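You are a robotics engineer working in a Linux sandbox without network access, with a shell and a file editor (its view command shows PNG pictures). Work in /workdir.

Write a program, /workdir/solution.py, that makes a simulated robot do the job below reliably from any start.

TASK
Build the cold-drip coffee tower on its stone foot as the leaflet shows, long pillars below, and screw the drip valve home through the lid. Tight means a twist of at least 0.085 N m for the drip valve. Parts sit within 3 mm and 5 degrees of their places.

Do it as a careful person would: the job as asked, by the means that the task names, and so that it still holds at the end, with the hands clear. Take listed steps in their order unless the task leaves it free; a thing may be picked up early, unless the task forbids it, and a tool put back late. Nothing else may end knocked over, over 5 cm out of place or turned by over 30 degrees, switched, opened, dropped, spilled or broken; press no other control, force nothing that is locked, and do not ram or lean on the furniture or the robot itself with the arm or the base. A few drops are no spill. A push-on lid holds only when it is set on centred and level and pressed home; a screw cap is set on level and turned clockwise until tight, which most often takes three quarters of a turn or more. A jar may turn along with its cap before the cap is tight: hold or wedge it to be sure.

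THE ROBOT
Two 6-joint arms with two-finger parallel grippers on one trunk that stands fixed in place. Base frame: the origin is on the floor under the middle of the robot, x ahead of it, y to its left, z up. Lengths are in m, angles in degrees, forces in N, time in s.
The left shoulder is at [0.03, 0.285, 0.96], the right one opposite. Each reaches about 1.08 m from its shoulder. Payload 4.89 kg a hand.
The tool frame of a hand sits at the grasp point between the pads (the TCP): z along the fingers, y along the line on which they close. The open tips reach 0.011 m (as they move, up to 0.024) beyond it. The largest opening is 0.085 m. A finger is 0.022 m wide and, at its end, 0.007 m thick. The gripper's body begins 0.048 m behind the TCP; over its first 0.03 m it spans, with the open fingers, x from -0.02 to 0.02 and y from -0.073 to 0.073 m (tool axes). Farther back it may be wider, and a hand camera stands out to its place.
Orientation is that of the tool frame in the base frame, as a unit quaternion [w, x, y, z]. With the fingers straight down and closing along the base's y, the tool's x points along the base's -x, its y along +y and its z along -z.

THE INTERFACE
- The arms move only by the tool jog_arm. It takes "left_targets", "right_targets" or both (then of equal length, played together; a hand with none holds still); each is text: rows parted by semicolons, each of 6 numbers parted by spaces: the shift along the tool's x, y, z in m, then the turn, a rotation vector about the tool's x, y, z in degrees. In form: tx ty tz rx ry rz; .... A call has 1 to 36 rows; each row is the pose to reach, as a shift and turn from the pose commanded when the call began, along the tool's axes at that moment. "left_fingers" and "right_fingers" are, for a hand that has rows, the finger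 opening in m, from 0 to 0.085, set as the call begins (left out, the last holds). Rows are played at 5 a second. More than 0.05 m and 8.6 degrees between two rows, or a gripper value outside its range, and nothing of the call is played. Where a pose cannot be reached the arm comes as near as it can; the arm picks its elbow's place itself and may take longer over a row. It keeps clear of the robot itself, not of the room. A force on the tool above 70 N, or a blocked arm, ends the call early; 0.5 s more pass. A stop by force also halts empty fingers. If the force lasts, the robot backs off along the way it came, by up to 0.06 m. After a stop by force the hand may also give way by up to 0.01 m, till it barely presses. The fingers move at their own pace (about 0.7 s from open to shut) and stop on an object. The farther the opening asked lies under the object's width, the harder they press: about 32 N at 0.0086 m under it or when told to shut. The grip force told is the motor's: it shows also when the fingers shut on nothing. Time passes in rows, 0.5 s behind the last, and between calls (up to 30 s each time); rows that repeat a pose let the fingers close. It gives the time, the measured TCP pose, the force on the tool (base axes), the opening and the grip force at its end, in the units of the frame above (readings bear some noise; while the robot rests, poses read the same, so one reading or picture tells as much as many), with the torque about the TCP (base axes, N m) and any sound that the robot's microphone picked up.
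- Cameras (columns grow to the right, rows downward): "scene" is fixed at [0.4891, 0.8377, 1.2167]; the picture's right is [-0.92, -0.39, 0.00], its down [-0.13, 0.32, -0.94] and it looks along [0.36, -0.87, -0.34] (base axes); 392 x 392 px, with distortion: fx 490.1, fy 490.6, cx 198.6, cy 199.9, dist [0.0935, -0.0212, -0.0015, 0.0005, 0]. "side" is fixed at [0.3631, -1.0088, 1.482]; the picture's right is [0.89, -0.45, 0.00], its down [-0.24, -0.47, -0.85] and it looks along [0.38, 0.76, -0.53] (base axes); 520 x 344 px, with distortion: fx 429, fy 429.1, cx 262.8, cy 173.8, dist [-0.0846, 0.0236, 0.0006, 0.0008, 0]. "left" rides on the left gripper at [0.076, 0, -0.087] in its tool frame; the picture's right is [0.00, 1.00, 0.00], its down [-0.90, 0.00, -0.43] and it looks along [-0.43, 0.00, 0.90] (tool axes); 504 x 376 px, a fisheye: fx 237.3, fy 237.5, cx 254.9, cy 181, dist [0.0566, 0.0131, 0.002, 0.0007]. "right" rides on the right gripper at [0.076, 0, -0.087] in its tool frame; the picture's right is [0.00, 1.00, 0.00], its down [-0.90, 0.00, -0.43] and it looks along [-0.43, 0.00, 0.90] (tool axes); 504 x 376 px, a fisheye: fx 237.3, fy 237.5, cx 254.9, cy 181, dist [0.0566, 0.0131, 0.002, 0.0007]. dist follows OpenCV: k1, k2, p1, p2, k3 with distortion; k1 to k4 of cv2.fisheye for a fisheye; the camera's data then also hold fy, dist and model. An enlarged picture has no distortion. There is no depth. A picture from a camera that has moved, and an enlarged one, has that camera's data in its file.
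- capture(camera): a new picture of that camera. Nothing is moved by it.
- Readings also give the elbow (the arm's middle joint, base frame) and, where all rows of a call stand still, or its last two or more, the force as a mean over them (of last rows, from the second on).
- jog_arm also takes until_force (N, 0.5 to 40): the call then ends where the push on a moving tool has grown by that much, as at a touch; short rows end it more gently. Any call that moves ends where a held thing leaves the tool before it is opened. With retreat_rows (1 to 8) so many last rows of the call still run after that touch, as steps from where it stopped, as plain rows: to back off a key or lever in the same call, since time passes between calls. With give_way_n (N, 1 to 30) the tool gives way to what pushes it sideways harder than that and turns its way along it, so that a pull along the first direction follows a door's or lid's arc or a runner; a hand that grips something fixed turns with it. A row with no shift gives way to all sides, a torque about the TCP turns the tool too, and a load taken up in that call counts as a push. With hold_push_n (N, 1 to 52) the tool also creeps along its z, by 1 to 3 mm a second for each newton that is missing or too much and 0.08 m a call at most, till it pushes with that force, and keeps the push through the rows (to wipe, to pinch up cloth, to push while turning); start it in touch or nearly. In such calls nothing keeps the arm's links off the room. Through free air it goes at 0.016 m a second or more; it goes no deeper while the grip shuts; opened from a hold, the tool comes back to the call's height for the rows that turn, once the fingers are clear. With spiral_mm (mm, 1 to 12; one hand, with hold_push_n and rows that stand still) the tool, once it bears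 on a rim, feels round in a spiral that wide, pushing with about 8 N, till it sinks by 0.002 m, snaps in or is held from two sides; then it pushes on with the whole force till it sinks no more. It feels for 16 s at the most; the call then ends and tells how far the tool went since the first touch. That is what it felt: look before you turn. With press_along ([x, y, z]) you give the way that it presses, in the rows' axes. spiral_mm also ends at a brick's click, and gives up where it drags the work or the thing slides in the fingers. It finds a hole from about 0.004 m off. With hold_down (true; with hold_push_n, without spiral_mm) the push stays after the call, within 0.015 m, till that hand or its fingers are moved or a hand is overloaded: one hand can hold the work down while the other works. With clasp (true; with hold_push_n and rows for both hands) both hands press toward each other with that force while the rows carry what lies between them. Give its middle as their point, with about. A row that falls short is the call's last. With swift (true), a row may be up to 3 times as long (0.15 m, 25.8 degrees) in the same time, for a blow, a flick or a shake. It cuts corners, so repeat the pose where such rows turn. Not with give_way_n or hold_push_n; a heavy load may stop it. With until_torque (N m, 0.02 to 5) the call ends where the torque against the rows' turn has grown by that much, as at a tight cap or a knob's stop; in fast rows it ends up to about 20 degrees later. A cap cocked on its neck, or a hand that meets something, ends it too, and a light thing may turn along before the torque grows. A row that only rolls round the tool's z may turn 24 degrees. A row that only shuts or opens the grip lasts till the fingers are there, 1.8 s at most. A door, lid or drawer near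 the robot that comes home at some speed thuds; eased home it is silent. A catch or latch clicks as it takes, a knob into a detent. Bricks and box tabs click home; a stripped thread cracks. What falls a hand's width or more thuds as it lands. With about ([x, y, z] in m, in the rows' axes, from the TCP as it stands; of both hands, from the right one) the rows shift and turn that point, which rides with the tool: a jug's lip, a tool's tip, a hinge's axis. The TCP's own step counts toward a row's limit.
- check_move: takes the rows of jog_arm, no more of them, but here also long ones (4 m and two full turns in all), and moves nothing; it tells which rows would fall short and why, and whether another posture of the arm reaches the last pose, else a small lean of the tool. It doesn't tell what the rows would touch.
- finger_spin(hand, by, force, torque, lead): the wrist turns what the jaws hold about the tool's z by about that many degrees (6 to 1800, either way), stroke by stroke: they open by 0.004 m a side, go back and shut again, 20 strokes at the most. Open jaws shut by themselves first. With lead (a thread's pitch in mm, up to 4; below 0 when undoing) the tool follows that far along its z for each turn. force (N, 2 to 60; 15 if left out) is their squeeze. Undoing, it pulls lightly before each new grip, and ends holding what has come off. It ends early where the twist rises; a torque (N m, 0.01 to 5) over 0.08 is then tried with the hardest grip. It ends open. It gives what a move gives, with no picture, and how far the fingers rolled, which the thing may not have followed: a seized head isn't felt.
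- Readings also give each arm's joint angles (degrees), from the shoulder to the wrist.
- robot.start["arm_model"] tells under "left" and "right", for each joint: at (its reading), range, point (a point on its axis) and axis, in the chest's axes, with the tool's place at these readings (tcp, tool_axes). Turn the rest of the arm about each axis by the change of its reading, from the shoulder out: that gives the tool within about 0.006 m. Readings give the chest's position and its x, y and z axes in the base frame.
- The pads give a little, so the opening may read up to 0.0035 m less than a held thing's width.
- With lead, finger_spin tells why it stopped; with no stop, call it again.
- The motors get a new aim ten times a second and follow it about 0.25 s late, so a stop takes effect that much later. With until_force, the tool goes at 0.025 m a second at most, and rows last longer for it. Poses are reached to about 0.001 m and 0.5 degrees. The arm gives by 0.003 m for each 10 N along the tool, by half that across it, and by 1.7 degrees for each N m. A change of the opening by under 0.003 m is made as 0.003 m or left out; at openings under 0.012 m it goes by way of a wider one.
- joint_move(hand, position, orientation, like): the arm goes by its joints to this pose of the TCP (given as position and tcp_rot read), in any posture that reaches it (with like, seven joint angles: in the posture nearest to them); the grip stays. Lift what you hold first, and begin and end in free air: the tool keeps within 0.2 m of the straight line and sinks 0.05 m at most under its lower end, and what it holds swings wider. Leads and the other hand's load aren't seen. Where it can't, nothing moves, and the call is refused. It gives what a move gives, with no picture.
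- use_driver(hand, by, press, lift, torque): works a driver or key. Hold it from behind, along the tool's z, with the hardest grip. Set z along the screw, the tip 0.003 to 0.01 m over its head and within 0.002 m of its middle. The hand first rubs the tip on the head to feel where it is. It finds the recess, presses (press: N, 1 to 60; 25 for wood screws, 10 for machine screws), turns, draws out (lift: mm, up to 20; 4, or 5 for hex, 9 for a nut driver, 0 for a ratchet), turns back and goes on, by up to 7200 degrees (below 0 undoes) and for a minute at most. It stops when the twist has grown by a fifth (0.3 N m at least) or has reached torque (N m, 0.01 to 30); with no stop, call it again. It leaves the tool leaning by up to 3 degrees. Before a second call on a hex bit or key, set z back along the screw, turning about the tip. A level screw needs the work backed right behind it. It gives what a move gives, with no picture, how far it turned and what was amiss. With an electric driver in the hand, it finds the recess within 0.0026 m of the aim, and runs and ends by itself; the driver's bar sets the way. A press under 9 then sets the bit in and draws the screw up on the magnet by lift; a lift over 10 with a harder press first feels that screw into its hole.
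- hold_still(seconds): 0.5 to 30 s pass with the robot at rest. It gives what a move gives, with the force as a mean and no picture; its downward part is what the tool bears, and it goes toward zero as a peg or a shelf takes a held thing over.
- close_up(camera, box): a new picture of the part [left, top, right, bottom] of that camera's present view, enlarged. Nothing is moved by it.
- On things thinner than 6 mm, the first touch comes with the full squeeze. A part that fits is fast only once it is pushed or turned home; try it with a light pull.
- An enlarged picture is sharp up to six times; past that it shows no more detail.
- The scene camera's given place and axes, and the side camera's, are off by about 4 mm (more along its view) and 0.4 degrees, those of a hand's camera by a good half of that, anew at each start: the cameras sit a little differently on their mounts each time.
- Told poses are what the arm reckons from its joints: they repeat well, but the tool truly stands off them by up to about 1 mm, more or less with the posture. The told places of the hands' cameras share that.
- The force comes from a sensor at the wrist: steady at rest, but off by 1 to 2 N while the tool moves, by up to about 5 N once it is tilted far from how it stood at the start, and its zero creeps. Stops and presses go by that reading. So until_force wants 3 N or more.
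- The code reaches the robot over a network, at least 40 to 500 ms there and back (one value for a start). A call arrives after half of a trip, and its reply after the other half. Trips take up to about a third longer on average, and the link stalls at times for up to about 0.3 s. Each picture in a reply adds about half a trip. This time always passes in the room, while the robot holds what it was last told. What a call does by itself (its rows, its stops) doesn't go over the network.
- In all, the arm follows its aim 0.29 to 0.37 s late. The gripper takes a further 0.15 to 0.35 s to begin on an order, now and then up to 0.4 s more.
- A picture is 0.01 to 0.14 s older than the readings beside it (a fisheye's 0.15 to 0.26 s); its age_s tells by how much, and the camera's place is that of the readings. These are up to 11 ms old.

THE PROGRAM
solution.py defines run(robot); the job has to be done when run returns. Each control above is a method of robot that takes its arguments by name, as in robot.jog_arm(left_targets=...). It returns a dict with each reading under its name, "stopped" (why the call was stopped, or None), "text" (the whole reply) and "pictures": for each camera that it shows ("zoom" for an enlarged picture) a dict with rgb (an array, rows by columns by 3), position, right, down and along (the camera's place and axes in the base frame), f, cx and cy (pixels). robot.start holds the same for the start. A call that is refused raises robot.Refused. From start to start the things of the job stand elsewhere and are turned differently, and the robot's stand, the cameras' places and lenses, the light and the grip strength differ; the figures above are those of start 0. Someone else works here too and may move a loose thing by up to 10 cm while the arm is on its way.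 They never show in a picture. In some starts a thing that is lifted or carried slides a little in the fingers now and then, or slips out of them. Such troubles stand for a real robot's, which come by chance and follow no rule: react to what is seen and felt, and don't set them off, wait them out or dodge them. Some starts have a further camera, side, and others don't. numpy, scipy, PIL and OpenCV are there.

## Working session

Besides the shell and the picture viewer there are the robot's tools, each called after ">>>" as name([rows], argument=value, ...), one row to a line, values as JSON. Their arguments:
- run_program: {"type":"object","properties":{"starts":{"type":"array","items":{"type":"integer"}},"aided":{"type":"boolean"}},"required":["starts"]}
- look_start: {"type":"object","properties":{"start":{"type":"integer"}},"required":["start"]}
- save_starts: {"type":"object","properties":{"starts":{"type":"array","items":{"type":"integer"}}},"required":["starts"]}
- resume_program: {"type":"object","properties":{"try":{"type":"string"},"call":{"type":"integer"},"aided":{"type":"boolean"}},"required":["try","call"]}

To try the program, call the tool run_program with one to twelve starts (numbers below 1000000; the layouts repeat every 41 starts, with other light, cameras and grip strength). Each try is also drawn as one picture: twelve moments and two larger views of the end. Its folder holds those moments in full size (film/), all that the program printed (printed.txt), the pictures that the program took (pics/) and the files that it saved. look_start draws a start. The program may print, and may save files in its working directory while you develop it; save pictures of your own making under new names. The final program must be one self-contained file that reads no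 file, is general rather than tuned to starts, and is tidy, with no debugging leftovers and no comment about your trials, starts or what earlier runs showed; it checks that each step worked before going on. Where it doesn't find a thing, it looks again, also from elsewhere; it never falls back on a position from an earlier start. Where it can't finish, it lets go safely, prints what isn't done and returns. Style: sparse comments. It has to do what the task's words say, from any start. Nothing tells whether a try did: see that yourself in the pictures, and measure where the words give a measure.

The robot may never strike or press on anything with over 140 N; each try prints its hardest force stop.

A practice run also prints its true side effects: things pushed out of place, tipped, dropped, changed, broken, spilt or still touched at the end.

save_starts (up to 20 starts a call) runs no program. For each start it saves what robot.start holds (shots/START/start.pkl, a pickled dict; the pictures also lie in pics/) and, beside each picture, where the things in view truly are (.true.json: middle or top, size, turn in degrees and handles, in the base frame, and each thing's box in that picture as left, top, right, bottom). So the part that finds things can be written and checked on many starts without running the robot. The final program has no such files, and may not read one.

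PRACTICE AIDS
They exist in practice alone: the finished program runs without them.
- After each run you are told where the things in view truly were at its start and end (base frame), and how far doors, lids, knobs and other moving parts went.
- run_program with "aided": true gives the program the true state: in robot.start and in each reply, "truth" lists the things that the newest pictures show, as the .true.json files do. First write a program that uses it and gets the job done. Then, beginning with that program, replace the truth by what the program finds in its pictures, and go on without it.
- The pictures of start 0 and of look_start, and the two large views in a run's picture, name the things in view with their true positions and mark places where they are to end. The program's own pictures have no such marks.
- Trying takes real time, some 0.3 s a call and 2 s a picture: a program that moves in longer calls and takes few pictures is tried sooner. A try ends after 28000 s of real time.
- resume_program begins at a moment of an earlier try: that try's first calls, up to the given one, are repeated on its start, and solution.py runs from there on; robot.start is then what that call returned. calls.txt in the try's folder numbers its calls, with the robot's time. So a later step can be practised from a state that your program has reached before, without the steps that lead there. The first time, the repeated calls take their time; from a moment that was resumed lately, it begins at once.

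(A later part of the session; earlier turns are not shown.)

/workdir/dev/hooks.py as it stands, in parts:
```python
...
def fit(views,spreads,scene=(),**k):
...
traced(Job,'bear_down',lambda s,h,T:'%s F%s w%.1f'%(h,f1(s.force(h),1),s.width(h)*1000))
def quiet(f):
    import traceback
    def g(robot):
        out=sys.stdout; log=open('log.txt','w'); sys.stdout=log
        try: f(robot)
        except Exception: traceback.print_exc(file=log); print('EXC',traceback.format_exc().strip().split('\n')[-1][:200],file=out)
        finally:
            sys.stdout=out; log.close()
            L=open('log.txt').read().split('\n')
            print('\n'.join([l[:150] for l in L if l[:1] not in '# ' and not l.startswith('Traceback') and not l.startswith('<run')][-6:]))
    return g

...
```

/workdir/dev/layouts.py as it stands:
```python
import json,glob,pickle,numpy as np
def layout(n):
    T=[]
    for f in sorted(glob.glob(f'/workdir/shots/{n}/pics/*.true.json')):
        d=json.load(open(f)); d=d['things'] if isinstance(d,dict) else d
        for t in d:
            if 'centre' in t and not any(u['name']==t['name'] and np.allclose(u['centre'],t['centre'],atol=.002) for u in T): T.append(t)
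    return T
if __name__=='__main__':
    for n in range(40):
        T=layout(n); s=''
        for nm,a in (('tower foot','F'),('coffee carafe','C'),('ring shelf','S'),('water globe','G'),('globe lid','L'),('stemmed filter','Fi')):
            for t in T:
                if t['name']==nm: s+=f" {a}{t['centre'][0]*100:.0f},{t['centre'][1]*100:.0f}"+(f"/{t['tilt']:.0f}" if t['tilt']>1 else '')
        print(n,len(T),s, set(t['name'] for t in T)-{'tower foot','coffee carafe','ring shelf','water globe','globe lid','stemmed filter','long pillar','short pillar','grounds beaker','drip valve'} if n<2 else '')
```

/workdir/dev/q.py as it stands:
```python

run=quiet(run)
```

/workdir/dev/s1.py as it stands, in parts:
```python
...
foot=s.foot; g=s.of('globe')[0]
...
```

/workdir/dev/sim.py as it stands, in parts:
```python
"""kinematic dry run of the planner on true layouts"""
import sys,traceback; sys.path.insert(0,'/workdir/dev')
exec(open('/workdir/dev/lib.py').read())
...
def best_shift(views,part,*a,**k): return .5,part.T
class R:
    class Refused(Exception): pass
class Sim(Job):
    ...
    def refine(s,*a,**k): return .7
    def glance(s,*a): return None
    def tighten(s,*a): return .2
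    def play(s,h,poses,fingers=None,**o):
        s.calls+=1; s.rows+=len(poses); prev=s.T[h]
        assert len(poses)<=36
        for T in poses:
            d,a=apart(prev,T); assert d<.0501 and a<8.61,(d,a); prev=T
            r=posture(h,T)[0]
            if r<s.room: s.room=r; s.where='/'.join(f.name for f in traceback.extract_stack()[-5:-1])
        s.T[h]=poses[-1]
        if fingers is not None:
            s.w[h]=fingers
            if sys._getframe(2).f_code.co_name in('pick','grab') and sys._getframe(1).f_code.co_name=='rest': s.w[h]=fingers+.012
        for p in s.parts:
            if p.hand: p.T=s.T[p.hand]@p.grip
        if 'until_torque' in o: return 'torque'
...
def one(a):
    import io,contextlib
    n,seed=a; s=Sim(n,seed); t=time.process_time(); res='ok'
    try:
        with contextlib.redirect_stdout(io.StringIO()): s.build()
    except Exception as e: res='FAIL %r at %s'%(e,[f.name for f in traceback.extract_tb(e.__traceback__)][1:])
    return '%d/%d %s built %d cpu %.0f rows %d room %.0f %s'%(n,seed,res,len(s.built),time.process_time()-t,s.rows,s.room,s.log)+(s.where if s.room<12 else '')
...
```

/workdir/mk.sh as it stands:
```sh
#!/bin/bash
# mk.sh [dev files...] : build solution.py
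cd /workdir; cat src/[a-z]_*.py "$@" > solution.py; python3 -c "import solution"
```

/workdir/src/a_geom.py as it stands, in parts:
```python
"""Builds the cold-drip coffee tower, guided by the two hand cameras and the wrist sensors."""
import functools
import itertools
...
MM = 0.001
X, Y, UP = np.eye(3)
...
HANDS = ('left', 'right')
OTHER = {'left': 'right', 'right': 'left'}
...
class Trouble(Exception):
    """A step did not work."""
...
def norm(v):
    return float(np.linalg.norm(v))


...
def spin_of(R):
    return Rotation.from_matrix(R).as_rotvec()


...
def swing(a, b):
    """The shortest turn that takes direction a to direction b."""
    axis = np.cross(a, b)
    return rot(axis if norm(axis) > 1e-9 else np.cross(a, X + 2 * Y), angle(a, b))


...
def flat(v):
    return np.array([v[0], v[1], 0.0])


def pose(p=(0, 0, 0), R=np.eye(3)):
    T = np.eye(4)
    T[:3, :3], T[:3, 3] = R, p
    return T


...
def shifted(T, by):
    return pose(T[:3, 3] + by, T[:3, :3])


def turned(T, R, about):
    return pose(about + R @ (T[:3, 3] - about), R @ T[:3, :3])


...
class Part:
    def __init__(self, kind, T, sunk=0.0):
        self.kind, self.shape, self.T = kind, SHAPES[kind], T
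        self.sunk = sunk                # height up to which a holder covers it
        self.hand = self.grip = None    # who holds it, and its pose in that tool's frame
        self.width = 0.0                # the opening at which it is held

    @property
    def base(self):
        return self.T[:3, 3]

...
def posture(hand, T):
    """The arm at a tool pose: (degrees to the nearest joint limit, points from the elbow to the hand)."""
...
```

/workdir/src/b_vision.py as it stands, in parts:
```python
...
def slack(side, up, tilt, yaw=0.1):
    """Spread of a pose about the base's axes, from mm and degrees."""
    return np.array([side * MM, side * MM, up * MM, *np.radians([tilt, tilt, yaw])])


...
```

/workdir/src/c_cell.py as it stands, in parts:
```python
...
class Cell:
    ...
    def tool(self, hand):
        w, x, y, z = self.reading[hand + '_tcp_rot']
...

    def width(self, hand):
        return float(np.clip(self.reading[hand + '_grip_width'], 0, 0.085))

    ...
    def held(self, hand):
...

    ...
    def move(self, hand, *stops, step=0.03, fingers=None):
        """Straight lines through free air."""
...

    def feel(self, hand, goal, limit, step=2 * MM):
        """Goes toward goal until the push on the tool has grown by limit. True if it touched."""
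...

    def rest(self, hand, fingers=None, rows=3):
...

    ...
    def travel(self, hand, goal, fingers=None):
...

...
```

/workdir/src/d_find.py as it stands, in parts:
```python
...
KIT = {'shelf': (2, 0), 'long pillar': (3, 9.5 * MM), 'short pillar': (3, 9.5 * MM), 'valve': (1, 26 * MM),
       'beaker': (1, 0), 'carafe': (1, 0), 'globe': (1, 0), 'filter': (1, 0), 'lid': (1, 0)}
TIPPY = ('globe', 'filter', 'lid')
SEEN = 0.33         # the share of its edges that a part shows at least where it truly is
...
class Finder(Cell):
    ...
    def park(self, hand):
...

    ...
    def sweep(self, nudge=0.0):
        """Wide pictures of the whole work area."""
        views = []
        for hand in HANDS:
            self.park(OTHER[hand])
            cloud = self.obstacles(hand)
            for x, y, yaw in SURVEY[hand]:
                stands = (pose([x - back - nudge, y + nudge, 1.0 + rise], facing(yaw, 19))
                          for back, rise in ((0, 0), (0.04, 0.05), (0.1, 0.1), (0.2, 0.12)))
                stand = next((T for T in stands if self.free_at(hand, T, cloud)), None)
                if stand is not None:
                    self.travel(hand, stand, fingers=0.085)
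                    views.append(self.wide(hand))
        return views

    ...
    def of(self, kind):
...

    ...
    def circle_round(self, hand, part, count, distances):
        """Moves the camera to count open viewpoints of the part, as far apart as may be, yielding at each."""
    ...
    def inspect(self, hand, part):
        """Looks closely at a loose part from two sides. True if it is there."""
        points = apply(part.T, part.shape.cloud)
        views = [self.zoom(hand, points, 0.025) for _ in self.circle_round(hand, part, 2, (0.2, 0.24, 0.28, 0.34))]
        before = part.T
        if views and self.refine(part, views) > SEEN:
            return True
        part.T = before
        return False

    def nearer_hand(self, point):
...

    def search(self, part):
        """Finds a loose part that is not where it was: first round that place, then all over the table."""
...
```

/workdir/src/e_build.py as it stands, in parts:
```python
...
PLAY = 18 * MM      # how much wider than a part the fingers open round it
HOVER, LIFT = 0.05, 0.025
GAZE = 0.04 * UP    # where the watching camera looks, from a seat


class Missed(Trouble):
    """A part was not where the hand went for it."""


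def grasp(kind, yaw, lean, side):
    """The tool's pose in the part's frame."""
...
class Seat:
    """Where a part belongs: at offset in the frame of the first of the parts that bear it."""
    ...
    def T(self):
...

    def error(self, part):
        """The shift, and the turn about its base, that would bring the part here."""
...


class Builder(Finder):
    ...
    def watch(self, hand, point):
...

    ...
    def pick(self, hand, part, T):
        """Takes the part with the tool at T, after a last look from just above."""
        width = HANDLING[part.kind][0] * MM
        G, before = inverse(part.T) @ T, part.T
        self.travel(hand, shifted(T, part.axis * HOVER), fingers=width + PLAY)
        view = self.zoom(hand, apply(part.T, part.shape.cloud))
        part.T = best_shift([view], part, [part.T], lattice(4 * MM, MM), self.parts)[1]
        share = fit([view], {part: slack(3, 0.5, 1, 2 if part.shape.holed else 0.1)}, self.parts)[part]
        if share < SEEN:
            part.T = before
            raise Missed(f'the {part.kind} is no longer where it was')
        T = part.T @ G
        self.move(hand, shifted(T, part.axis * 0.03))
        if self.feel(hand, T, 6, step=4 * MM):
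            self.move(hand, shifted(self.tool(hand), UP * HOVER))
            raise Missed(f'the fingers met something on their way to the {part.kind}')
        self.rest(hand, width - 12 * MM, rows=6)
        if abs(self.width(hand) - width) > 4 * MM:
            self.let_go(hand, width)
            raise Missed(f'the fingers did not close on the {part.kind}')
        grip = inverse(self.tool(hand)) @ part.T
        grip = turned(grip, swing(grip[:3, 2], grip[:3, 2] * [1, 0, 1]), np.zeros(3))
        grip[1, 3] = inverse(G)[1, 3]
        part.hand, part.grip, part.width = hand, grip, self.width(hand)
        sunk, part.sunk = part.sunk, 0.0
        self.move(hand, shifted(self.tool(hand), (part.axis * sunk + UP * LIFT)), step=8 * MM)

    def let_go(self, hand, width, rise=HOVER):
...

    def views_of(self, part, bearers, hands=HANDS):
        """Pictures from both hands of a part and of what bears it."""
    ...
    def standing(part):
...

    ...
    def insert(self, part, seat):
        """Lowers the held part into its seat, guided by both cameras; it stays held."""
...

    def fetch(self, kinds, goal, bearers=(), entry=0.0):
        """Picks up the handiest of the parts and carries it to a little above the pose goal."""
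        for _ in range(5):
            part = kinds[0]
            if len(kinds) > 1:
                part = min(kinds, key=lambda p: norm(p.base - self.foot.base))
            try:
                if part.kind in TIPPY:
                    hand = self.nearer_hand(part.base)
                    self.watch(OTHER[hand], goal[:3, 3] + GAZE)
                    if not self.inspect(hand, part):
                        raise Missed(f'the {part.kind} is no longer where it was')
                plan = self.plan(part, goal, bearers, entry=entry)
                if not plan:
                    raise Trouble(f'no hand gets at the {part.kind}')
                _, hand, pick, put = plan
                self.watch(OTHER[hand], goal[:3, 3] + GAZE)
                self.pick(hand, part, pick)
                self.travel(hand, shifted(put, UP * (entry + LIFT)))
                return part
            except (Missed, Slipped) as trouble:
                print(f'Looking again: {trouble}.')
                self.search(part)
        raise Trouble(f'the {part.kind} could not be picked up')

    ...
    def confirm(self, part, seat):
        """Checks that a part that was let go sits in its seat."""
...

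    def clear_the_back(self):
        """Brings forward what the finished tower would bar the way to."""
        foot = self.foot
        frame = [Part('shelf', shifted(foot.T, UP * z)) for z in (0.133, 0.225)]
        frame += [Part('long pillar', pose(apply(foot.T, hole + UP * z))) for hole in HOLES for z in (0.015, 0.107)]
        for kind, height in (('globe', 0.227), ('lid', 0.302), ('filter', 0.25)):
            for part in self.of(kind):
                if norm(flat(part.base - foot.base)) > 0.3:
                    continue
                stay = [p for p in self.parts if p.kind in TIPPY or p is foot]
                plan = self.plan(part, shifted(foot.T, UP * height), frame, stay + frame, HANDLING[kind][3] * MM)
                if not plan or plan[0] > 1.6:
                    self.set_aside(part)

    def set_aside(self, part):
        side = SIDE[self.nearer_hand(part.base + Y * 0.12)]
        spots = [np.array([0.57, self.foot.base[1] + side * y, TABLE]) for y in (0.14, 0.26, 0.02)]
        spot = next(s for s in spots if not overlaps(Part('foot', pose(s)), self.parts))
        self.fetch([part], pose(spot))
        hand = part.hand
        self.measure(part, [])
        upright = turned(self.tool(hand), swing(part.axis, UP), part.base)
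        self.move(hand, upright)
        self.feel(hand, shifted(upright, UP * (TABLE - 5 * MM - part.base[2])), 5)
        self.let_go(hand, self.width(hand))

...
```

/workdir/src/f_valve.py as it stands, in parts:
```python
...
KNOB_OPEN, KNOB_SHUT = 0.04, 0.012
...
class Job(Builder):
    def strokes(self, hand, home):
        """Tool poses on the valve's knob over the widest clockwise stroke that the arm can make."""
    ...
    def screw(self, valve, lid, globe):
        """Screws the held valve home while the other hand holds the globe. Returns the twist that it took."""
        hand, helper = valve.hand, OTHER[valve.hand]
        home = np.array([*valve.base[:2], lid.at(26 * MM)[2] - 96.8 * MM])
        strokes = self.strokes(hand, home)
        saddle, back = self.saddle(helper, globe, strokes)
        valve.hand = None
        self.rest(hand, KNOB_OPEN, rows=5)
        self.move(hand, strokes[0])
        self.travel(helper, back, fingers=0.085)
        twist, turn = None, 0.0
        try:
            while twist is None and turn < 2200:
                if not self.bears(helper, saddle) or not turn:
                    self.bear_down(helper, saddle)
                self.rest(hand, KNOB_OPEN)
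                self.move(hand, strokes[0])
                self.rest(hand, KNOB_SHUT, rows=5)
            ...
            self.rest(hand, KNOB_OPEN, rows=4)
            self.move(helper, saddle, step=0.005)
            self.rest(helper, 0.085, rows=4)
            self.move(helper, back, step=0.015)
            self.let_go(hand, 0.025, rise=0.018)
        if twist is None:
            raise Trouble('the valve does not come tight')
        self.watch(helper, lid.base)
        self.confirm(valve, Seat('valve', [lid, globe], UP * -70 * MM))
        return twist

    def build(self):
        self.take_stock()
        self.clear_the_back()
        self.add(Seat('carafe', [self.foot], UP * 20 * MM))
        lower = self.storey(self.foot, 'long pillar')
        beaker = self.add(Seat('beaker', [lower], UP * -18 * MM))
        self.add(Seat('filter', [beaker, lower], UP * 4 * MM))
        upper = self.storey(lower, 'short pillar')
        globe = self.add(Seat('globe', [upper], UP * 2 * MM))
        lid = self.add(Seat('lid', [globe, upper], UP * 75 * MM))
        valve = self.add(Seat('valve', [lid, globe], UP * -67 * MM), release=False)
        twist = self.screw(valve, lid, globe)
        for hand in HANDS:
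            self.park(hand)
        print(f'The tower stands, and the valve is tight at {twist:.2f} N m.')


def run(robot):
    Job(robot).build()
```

View /tmp/a.png

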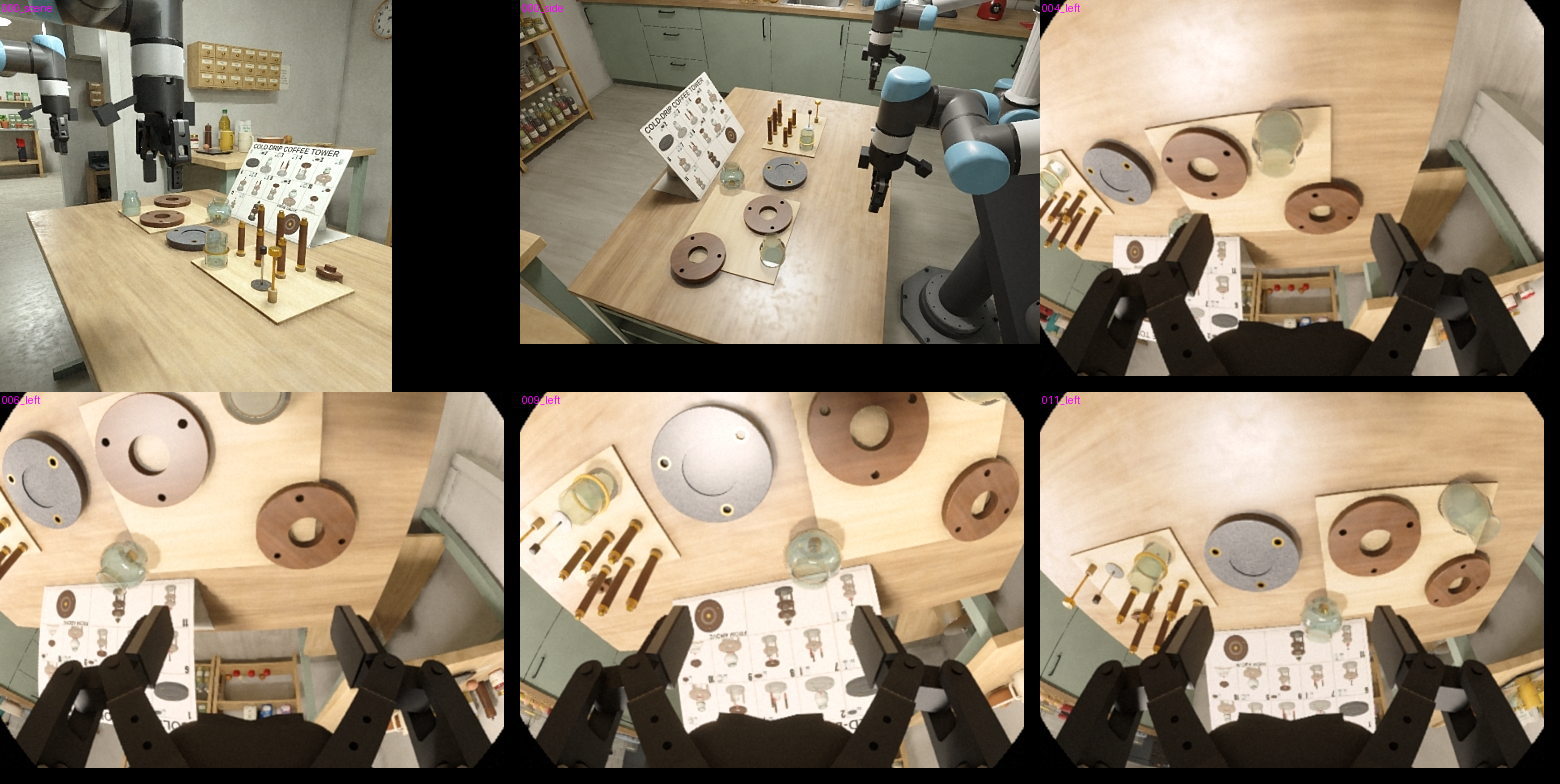

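```bash
cd /workdir; cp -r src /tmp/src_v1; cp -r src dev/src_v1; python3 - <<'E'
import re
p='src/e_build.py'; s=open(p).read()
a=s.index('    def fetch(self'); b=s.index('    def clear_the_back')
s=s[:a]+'''    def fetch(self, part, goal, bearers=(), entry=0.0):
        """Picks up the part and carries it to a little above the pose goal."""
        if part.kind in TIPPY:
            hand = self.nearer_hand(part.base)
            self.watch(OTHER[hand], goal[:3, 3] + GAZE)
            if not self.inspect(hand, part):
                raise Trouble(f'the {part.kind} is no longer where it was')
        plan = self.plan(part, goal, bearers, entry=entry)
        if not plan:
            raise Trouble(f'no hand gets at the {part.kind}')
        _, hand, pick, put = plan
        self.watch(OTHER[hand], goal[:3, 3] + GAZE)
        self.pick(hand, part, pick)
        self.travel(hand, shifted(put, UP * (entry + LIFT)))

    def put_back(self, part):
        """Sets a held part down where it was taken from."""
        hand, (T, sunk) = part.hand, part.origin
        self.travel(hand, shifted(T, UP * (sunk + LIFT)))
        self.feel(hand, shifted(T, -5 * MM * UP), 5)
        part.sunk = sunk
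        self.let_go(hand, self.width(hand))

    def persist(self, part, work, seat=None):
        """Does work on the part, which is looked for anew whenever that goes wrong."""
        for attempts_left in range(ATTEMPTS - 1, -1, -1):
            try:
                return work()
            except Trouble as trouble:
                if not attempts_left:
                    raise
                print(f'Trying again: {trouble}.')
            if part.hand:
                with contextlib.suppress(Slipped):
                    self.put_back(part)
            for hand in HANDS:
                if self.width(hand) < 0.08:
                    self.move(hand, shifted(self.tool(hand), UP * LIFT), step=0.012)
            if seat and norm(flat(seat.error(part)[0])) < 0.03 and self.sits(part, seat, anew=True):
                return None
            self.search(part)

    def add(self, seat):
        """Takes a loose part to the seat, and checks that it sits there."""
        def work():
            self.fetch(part, seat.T, seat.bearers, seat.entry)
            self.insert(part, seat)
            self.let_go(part.hand, self.width(part.hand))
            if not self.sits(part, seat):
                raise Trouble(f'the {part.kind} does not sit in its seat')

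        loose = [part for part in self.of(seat.kind) if part not in self.built]
        part = min(loose, key=lambda part: norm(part.base - self.foot.base))
        self.persist(part, work, seat)
        self.built.append(part)
        return part

    def sits(self, part, seat, anew=False):
        """Whether a part that was let go sits in its seat. If it is seen askew there, that pose is noted."""
        shift, R = seat.error(part)
        before, part.T = part.T, shifted(turned(part.T, R, part.base), shift)
        if anew:
            hand = self.nearer_hand(part.base)
            self.park(OTHER[hand])
            views = [self.views_of(part, seat.bearers, [hand])[0] for _ in self.circle_round(hand, part, 3, CLOSE)]
        else:
            views = self.views_of(part, seat.bearers)
        fit(views, {bearer: self.standing(bearer) for bearer in seat.bearers}, self.parts)
        share = fit(views, {part: slack(2, 2, 2, 2)}, self.parts, start=1.5 * MM, wobble=0.1 * MM)[part]
        shift, R = seat.error(part)
        if share < SEEN:
            part.T = before
            return False
        if norm(shift) > 2.8 * MM or math.degrees(norm(spin_of(R))) > 4:
            return False
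        part.T = pose([*part.base[:2], seat.T[2, 3]], swing(part.axis, UP) @ part.T[:3, :3])
        return True

'''+s[b:]
s=s.replace("self.set_aside(part)\n","self.persist(part, lambda: self.set_aside(part))\n")
s=s.replace("self.fetch([part], pose(spot))","self.fetch(part, pose(spot))")
s=s.replace('''class Missed(Trouble):
    """A part was not where the hand went for it."""


''','').replace('Missed','Trouble')
s=s.replace("HOVER, LIFT = 0.05, 0.025\n","HOVER, LIFT = 0.05, 0.025\nATTEMPTS = 7\n")
s=s.replace("        sunk, part.sunk = part.sunk, 0.0\n","        sunk, part.sunk = part.sunk, 0.0\n        part.origin = self.tool(hand), sunk\n")
open(p,'w').write(s)
p='src/a_geom.py'; s=open(p).read()
s=s.replace("import functools","import contextlib\nimport functools")
s=s.replace("        self.width = 0.0                # the opening at which it is held\n","        self.width = 0.0                # the opening at which it is held\n        self.origin = None              # the tool's pose when it was taken, and how deep it stood then\n")
open(p,'w').write(s)
p='src/d_find.py'; s=open(p).read()
s=s.replace("(0.2, 0.24, 0.28, 0.34))]","CLOSE)]").replace("TIPPY = (","CLOSE = (0.2, 0.24, 0.28, 0.34)     # distances for a close look\nTIPPY = (")
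open(p,'w').write(s)
p='src/f_valve.py'; s=open(p).read()
s=s.replace('''Screws the held valve home''','Screws the valve home')
s=s.replace('''        hand, helper = valve.hand, OTHER[valve.hand]
''','''        hand = min(HANDS, key=lambda hand: norm(self.tool(hand)[:3, 3] - valve.middle))
        helper = OTHER[hand]
''')
s=s.replace('''        valve.hand = None
        self.rest(hand, KNOB_OPEN, rows=5)
        self.move(hand, strokes[0])
''','''        self.move(hand, shifted(strokes[0], UP * LIFT), strokes[0], step=0.012, fingers=KNOB_OPEN)
''')
s=s.replace('''        self.confirm(valve, Seat('valve', [lid, globe], UP * -70 * MM))
''','''        seat = Seat('valve', [lid, globe], UP * -70 * MM)
        if not self.sits(valve, seat) and not self.sits(valve, seat, anew=True):
            raise Trouble('the valve is tight, but does not sit home')
''')
s=s.replace("UP * -67 * MM), release=False)","UP * -67 * MM))")
s=s.replace('''        for hand in HANDS:
            self.park(hand)
        print(f'The tower stands, and the valve is tight at {twist:.2f} N m.')


def run(robot):
    Job(robot).build()
''','''        print(f'The tower stands, and the valve is tight at {twist:.2f} N m.')

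    def stand_clear(self):
        """Puts down what is still held, and takes both hands away."""
        for hand in HANDS:
            with contextlib.suppress(Trouble):
                if self.held(hand):
                    self.put_back(self.held(hand))
            try:
                self.park(hand)
            except Trouble as trouble:
                print(f'The {hand} hand stays where it is: {trouble}.')


def run(robot):
    job = Job(robot)
    try:
        job.build()
    except Exception as trouble:
        placed = [part.kind for part in job.built]
        missing = [kind for kind, (count, _) in KIT.items() if placed.count(kind) < count]
        print(f'Not finished: {trouble}. Still to be set: {", ".join(missing) or "nothing"}. The valve is not known to be tight.')
    job.stand_clear()
''')
open(p,'w').write(s)
E
grep -n "confirm\|Missed" src/*.py dev/hooks.py; grep -h -A14 'add valve' runs/023_start4[35]/log.txt | cut -c1-170 | head -50; grep -h 'confirm valve' runs/02[34]*/log.txt | cut -c1-150
```

```text
#350 t=762 cpu=80 add valve
#351 t=766 cpu=81 pick right valve yaw 0 lean 19 room 60
   #353 pick valve q=0.56 at(743.7 -450.3 747.3) moved(0.6 -0.3 -0.0) err(1.3 -0.3 -0.7) tilt 0.4/0 
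#359 t=792 cpu=81 insert yaw 24 w 24.8 F 36
   #361 measure lid q=0.66 at(783.7 -80.3 1044.2) moved(-0.4 -0.1 -0.0) err(-0.3 -0.3 0.2) tilt 0.0/0 0.52
   #361 measure valve q=0.62 at(782.3 -82.4 1095.1) moved(-1.0 -1.0 -0.8) err(0.5 -0.9 0.1) tilt 1.4/1 0.67 0.52
     seat error (1.4 2.1 -117.9) turn(0.5 -1.3 0.0)
   #364 measure lid q=0.65 at(783.7 -80.3 1044.2) moved(-0.0 0.0 -0.0) err(-0.3 -0.3 0.2) tilt 0.0/0 0.54
   #364 measure valve q=0.64 at(783.3 -80.1 1078.1) moved(-1.0 0.0 -0.1) err(0.3 -1.1 0.1) tilt 0.0/0 0.65 0.54
     seat error (0.4 -0.2 -100.9) turn(-0.0 -0.0 0.0)
     seat error (0.0 -0.1 -97.0) turn(-0.0 0.1 0.0)
   #367 stop: stopped in row 32 (right hand): the force on the tool changed by as much as was asked; the commanded pose now  | F(1.3 -1.1 3.0)
   #369 measure lid q=0.67 at(783.3 -80.0 1044.2) moved(-0.5 0.2 -0.0) err(0.3 -1.0 0.2) tilt 0.0/0 0.47
   #369 measure valve q=0.62 at(783.5 -79.8 978.0) moved(-0.4 0.4 1.3) err(0.6 0.1 1.0) tilt 0.2/0 0.68 0.47
     seat error (-0.5 -0.0 -0.8) turn(-0.1 -0.1 0.0)
--
#369 t=727 cpu=83 add valve
#370 t=730 cpu=84 pick right valve yaw -0 lean 19 room 60
   #372 pick valve q=0.56 at(744.3 -448.8 747.0) moved(0.6 0.3 0.1) err(2.0 1.1 -1.0) tilt 0.3/0 
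#378 t=754 cpu=84 insert yaw 24 w 24.8 F 22
   #380 measure lid q=0.66 at(784.0 -77.4 1044.2) moved(0.1 -0.0 -0.0) err(-1.0 0.6 0.2) tilt 0.0/0 0.50
   #380 measure valve q=0.69 at(781.9 -77.5 1097.7) moved(-0.7 -0.1 -0.9) err(-0.1 1.1 0.7) tilt 0.3/0 0.66 0.50
     seat error (2.2 0.2 -120.4) turn(-0.3 -0.1 0.0)
   #383 measure lid q=0.66 at(784.0 -77.4 1044.2) moved(-0.1 -0.0 -0.0) err(-1.0 0.6 0.2) tilt 0.0/0 0.52
   #383 measure valve q=0.70 at(784.1 -77.4 1078.9) moved(0.7 0.2 -0.5) err(-0.1 0.6 0.9) tilt 0.2/0 0.66 0.52
     seat error (-0.1 -0.0 -101.7) turn(0.1 0.2 0.0)
     seat error (-0.6 0.0 -96.0) turn(0.0 0.3 0.0)
   #386 stop: stopped in row 33 (right hand): the force on the tool changed by as much as was asked; the commanded pose now  | F(-0.2 0.4 0.6)
   #388 measure lid q=0.64 at(783.8 -77.1 1044.2) moved(-0.3 0.3 -0.0) err(-0.2 0.9 0.2) tilt 0.0/0 0.46
   #388 measure valve q=0.60 at(784.0 -77.1 978.2) moved(0.1 0.3 -0.0) err(0.2 0.8 1.2) tilt 0.2/0 0.64 0.46
     seat error (-0.3 0.0 -0.9) turn(-0.1 -0.2 0.0)
   #536 confirm valve q=0.56 at(784.1 -81.3 974.3) moved(1.1 -1.4 0.1) err(0.7 -0.9 0.3) tilt 0.6/0 
   #471 confirm valve q=0.46 at(785.2 -31.2 974.2) moved(1.2 -0.5 -0.0) err(0.5 -0.3 0.2) tilt 0.8/0 
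   #520 confirm valve q=0.58 at(834.6 -81.3 974.3) moved(0.8 -0.7 0.2) err(-0.2 -0.2 0.3) tilt 0.2/0 
   #581 confirm valve q=0.56 at(785.0 70.5 974.5) moved(0.0 0.4 0.4) err(-0.2 0.5 0.5) tilt 0.2/0 
   #664 confirm valve q=0.61 at(835.6 20.3 974.9) moved(1.6 -0.0 0.7) err(-0.3 0.5 0.9) tilt 0.2/0 
```

```bash
cd /workdir; python3 - <<'E'
p='src/f_valve.py'; s=open(p).read()
s=s.replace('''        self.move(hand, shifted(strokes[0], UP * LIFT), strokes[0], step=0.012, fingers=KNOB_OPEN)
''','''        self.travel(hand, shifted(strokes[0], UP * LIFT), fingers=KNOB_OPEN)
        self.move(hand, strokes[0], step=0.012)
''')
open(p,'w').write(s)
p='dev/hooks.py'; s=open(p).read()
s=s.replace("def quiet(f):","""_pr=print
def print(*a,**k):
    if sys.exc_info()[0] and a and str(a[0]).startswith(('Not finished','Trying again')):
        import traceback; _pr('   at',[f.name for f in traceback.extract_tb(sys.exc_info()[2])])
    _pr(*a,**k)
def quiet(f):""")
open(p,'w').write(s)
E
export OMP_NUM_THREADS=1 OPENBLAS_NUM_THREADS=1; python3 dev/sim.py 0 3 7; ./mk.sh dev/hooks.py dev/q.py
```

```text
3/0 FAIL AttributeError("'NoneType' object has no attribute 'shows'") at ['build', 'add', 'persist', 'search', 'candidates'] built 0 cpu 3 rows 357 room 37 []
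7/0 FAIL AttributeError("'NoneType' object has no attribute 'shows'") at ['build', 'clear_the_back', 'persist', 'search', 'candidates'] built 0 cpu 2 rows 374 room 15 ['globe 1.8l', 'ASIDE globe', 'globe 2.0l']
```

```bash
cd /workdir; python3 - <<'E'
p='dev/sim.py'; s=open(p).read()
s=s.replace("if sys._getframe(2).f_code.co_name in('pick','grab') and sys._getframe(1).f_code.co_name=='rest'","if sys._getframe(3).f_code.co_name in('pick','grab') and sys._getframe(2).f_code.co_name=='rest'")
s=s.replace("    def glance(","    def search(s,p): raise RuntimeError('search '+p.kind+' '+s.why)\n    def glance(")
s=s.replace("class R:","def print(*a,**k):\n    Sim.why=str(a[0]); __builtins__.print(*a,**k)\nclass R:")
open(p,'w').write(s)
E
export OMP_NUM_THREADS=1 OPENBLAS_NUM_THREADS=1; python3 dev/sim.py 0 3 7
```

```text
3/0 ok built 14 cpu 23 rows 2232 room 1 []screw/travel/move/follow
7/0 ok built 14 cpu 24 rows 2371 room 22 ['globe 1.8l', 'ASIDE globe', 'globe 2.0l']
```

```bash
cd /workdir; export OMP_NUM_THREADS=1 OPENBLAS_NUM_THREADS=1; cat > /tmp/d.py <<'E'
import sys; sys.path.insert(0,'/workdir/dev')
import sim
from sim import *
_p=Sim.play
def play(s,h,poses,*a,**k):
    r=[posture(h,T)[0] for T in poses]
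    if min(r)<10:
        print(h,np.round(r),s.T[h][:3,3].round(3),poses[-1][:3,3].round(3),s.T[h][:3,2].round(2),poses[-1][:3,2].round(2),file=sys.stderr)
    return _p(s,h,poses,*a,**k)
Sim.play=play
print(one((3,0)))
E
python3 /tmp/d.py
```

```text
Traceback (most recent call last):
  File "/tmp/d.py", line 11, in <module>
    print(one((3,0)))
    ~~~~~^^^^^^^^^^^^
  File "/workdir/dev/sim.py", line 8, in print
    Sim.why=str(a[0]); __builtins__.print(*a,**k)
                       ^^^^^^^^^^^^^^^^^^
AttributeError: 'dict' object has no attribute 'print'
```

```bash
cd /workdir; export OMP_NUM_THREADS=1 OPENBLAS_NUM_THREADS=1; sed -i 's/__builtins__.print/__import__("builtins").print/' dev/sim.py; python3 /tmp/d.py
```

```text
3/0 FAIL RuntimeError('search carafe Trying again: the fingers did not close on the carafe.') at ['build', 'add', 'persist', 'search'] built 0 cpu 3 rows 273 room 37 []
```

```bash
cd /workdir; export OMP_NUM_THREADS=1 OPENBLAS_NUM_THREADS=1; python3 - <<'E'
p='dev/sim.py'; s=open(p).read()
s=s.replace("            r=posture(h,T)[0]\n","            r=posture(h,T)[0]\n            if r<8 and os.environ.get('V'): print(h,round(r),T[:3,3].round(3),T[:3,2].round(2),T[:3,0].round(2),poses[-1][:3,3].round(3),file=sys.stderr)\n").replace("import sys,traceback","import os,sys,traceback")
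open(p,'w').write(s)
E
V=1 python3 dev/sim.py 0 3
```

```text
3/0 ok built 14 cpu 25 rows 2232 room 1 []screw/travel/move/followright 6 [0.834 0.017 1.123] [ 0.09  0.32 -0.94] [-0.26 -0.91 -0.33] [0.834 0.017 1.123]
right 1 [0.834 0.017 1.123] [ 0.09  0.31 -0.95] [-0.25 -0.91 -0.33] [0.834 0.017 1.123]
right 1 [0.834 0.017 1.123] [ 0.09  0.31 -0.95] [-0.25 -0.91 -0.33] [0.834 0.017 1.123]
right 6 [0.834 0.017 1.119] [ 0.09  0.31 -0.95] [-0.25 -0.91 -0.33] [0.834 0.017 1.098]
```

```bash
cd /workdir; export OMP_NUM_THREADS=1 OPENBLAS_NUM_THREADS=1; python3 - <<'E'
p='src/f_valve.py'; s=open(p).read()
s=s.replace('''        self.travel(hand, shifted(strokes[0], UP * LIFT), fingers=KNOB_OPEN)
        self.move(hand, strokes[0], step=0.012)
''','''        middle = strokes[len(strokes) // 2]
        self.travel(hand, shifted(middle, UP * LIFT), fingers=KNOB_OPEN)
        self.move(hand, middle, strokes[0], step=0.012)
''')
open(p,'w').write(s)
E
V=1 python3 dev/sim.py 1 3 5 14 22 30 38;  ./mk.sh dev/hooks.py dev/q.py
```

```text
3/1 ok built 14 cpu 30 rows 2421 room 11 ['globe 1.7l', 'ASIDE globe']screw/let_go/move/follow
5/1 ok built 14 cpu 33 rows 2201 room 23 []
14/1 ok built 14 cpu 30 rows 2204 room 16 []
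22/1 ok built 14 cpu 26 rows 2232 room 18 []
30/1 ok built 14 cpu 28 rows 2405 room 18 ['globe 4.3l', 'ASIDE globe']
38/1 ok built 14 cpu 31 rows 2388 room 22 ['globe 2.7r', 'ASIDE globe']
```

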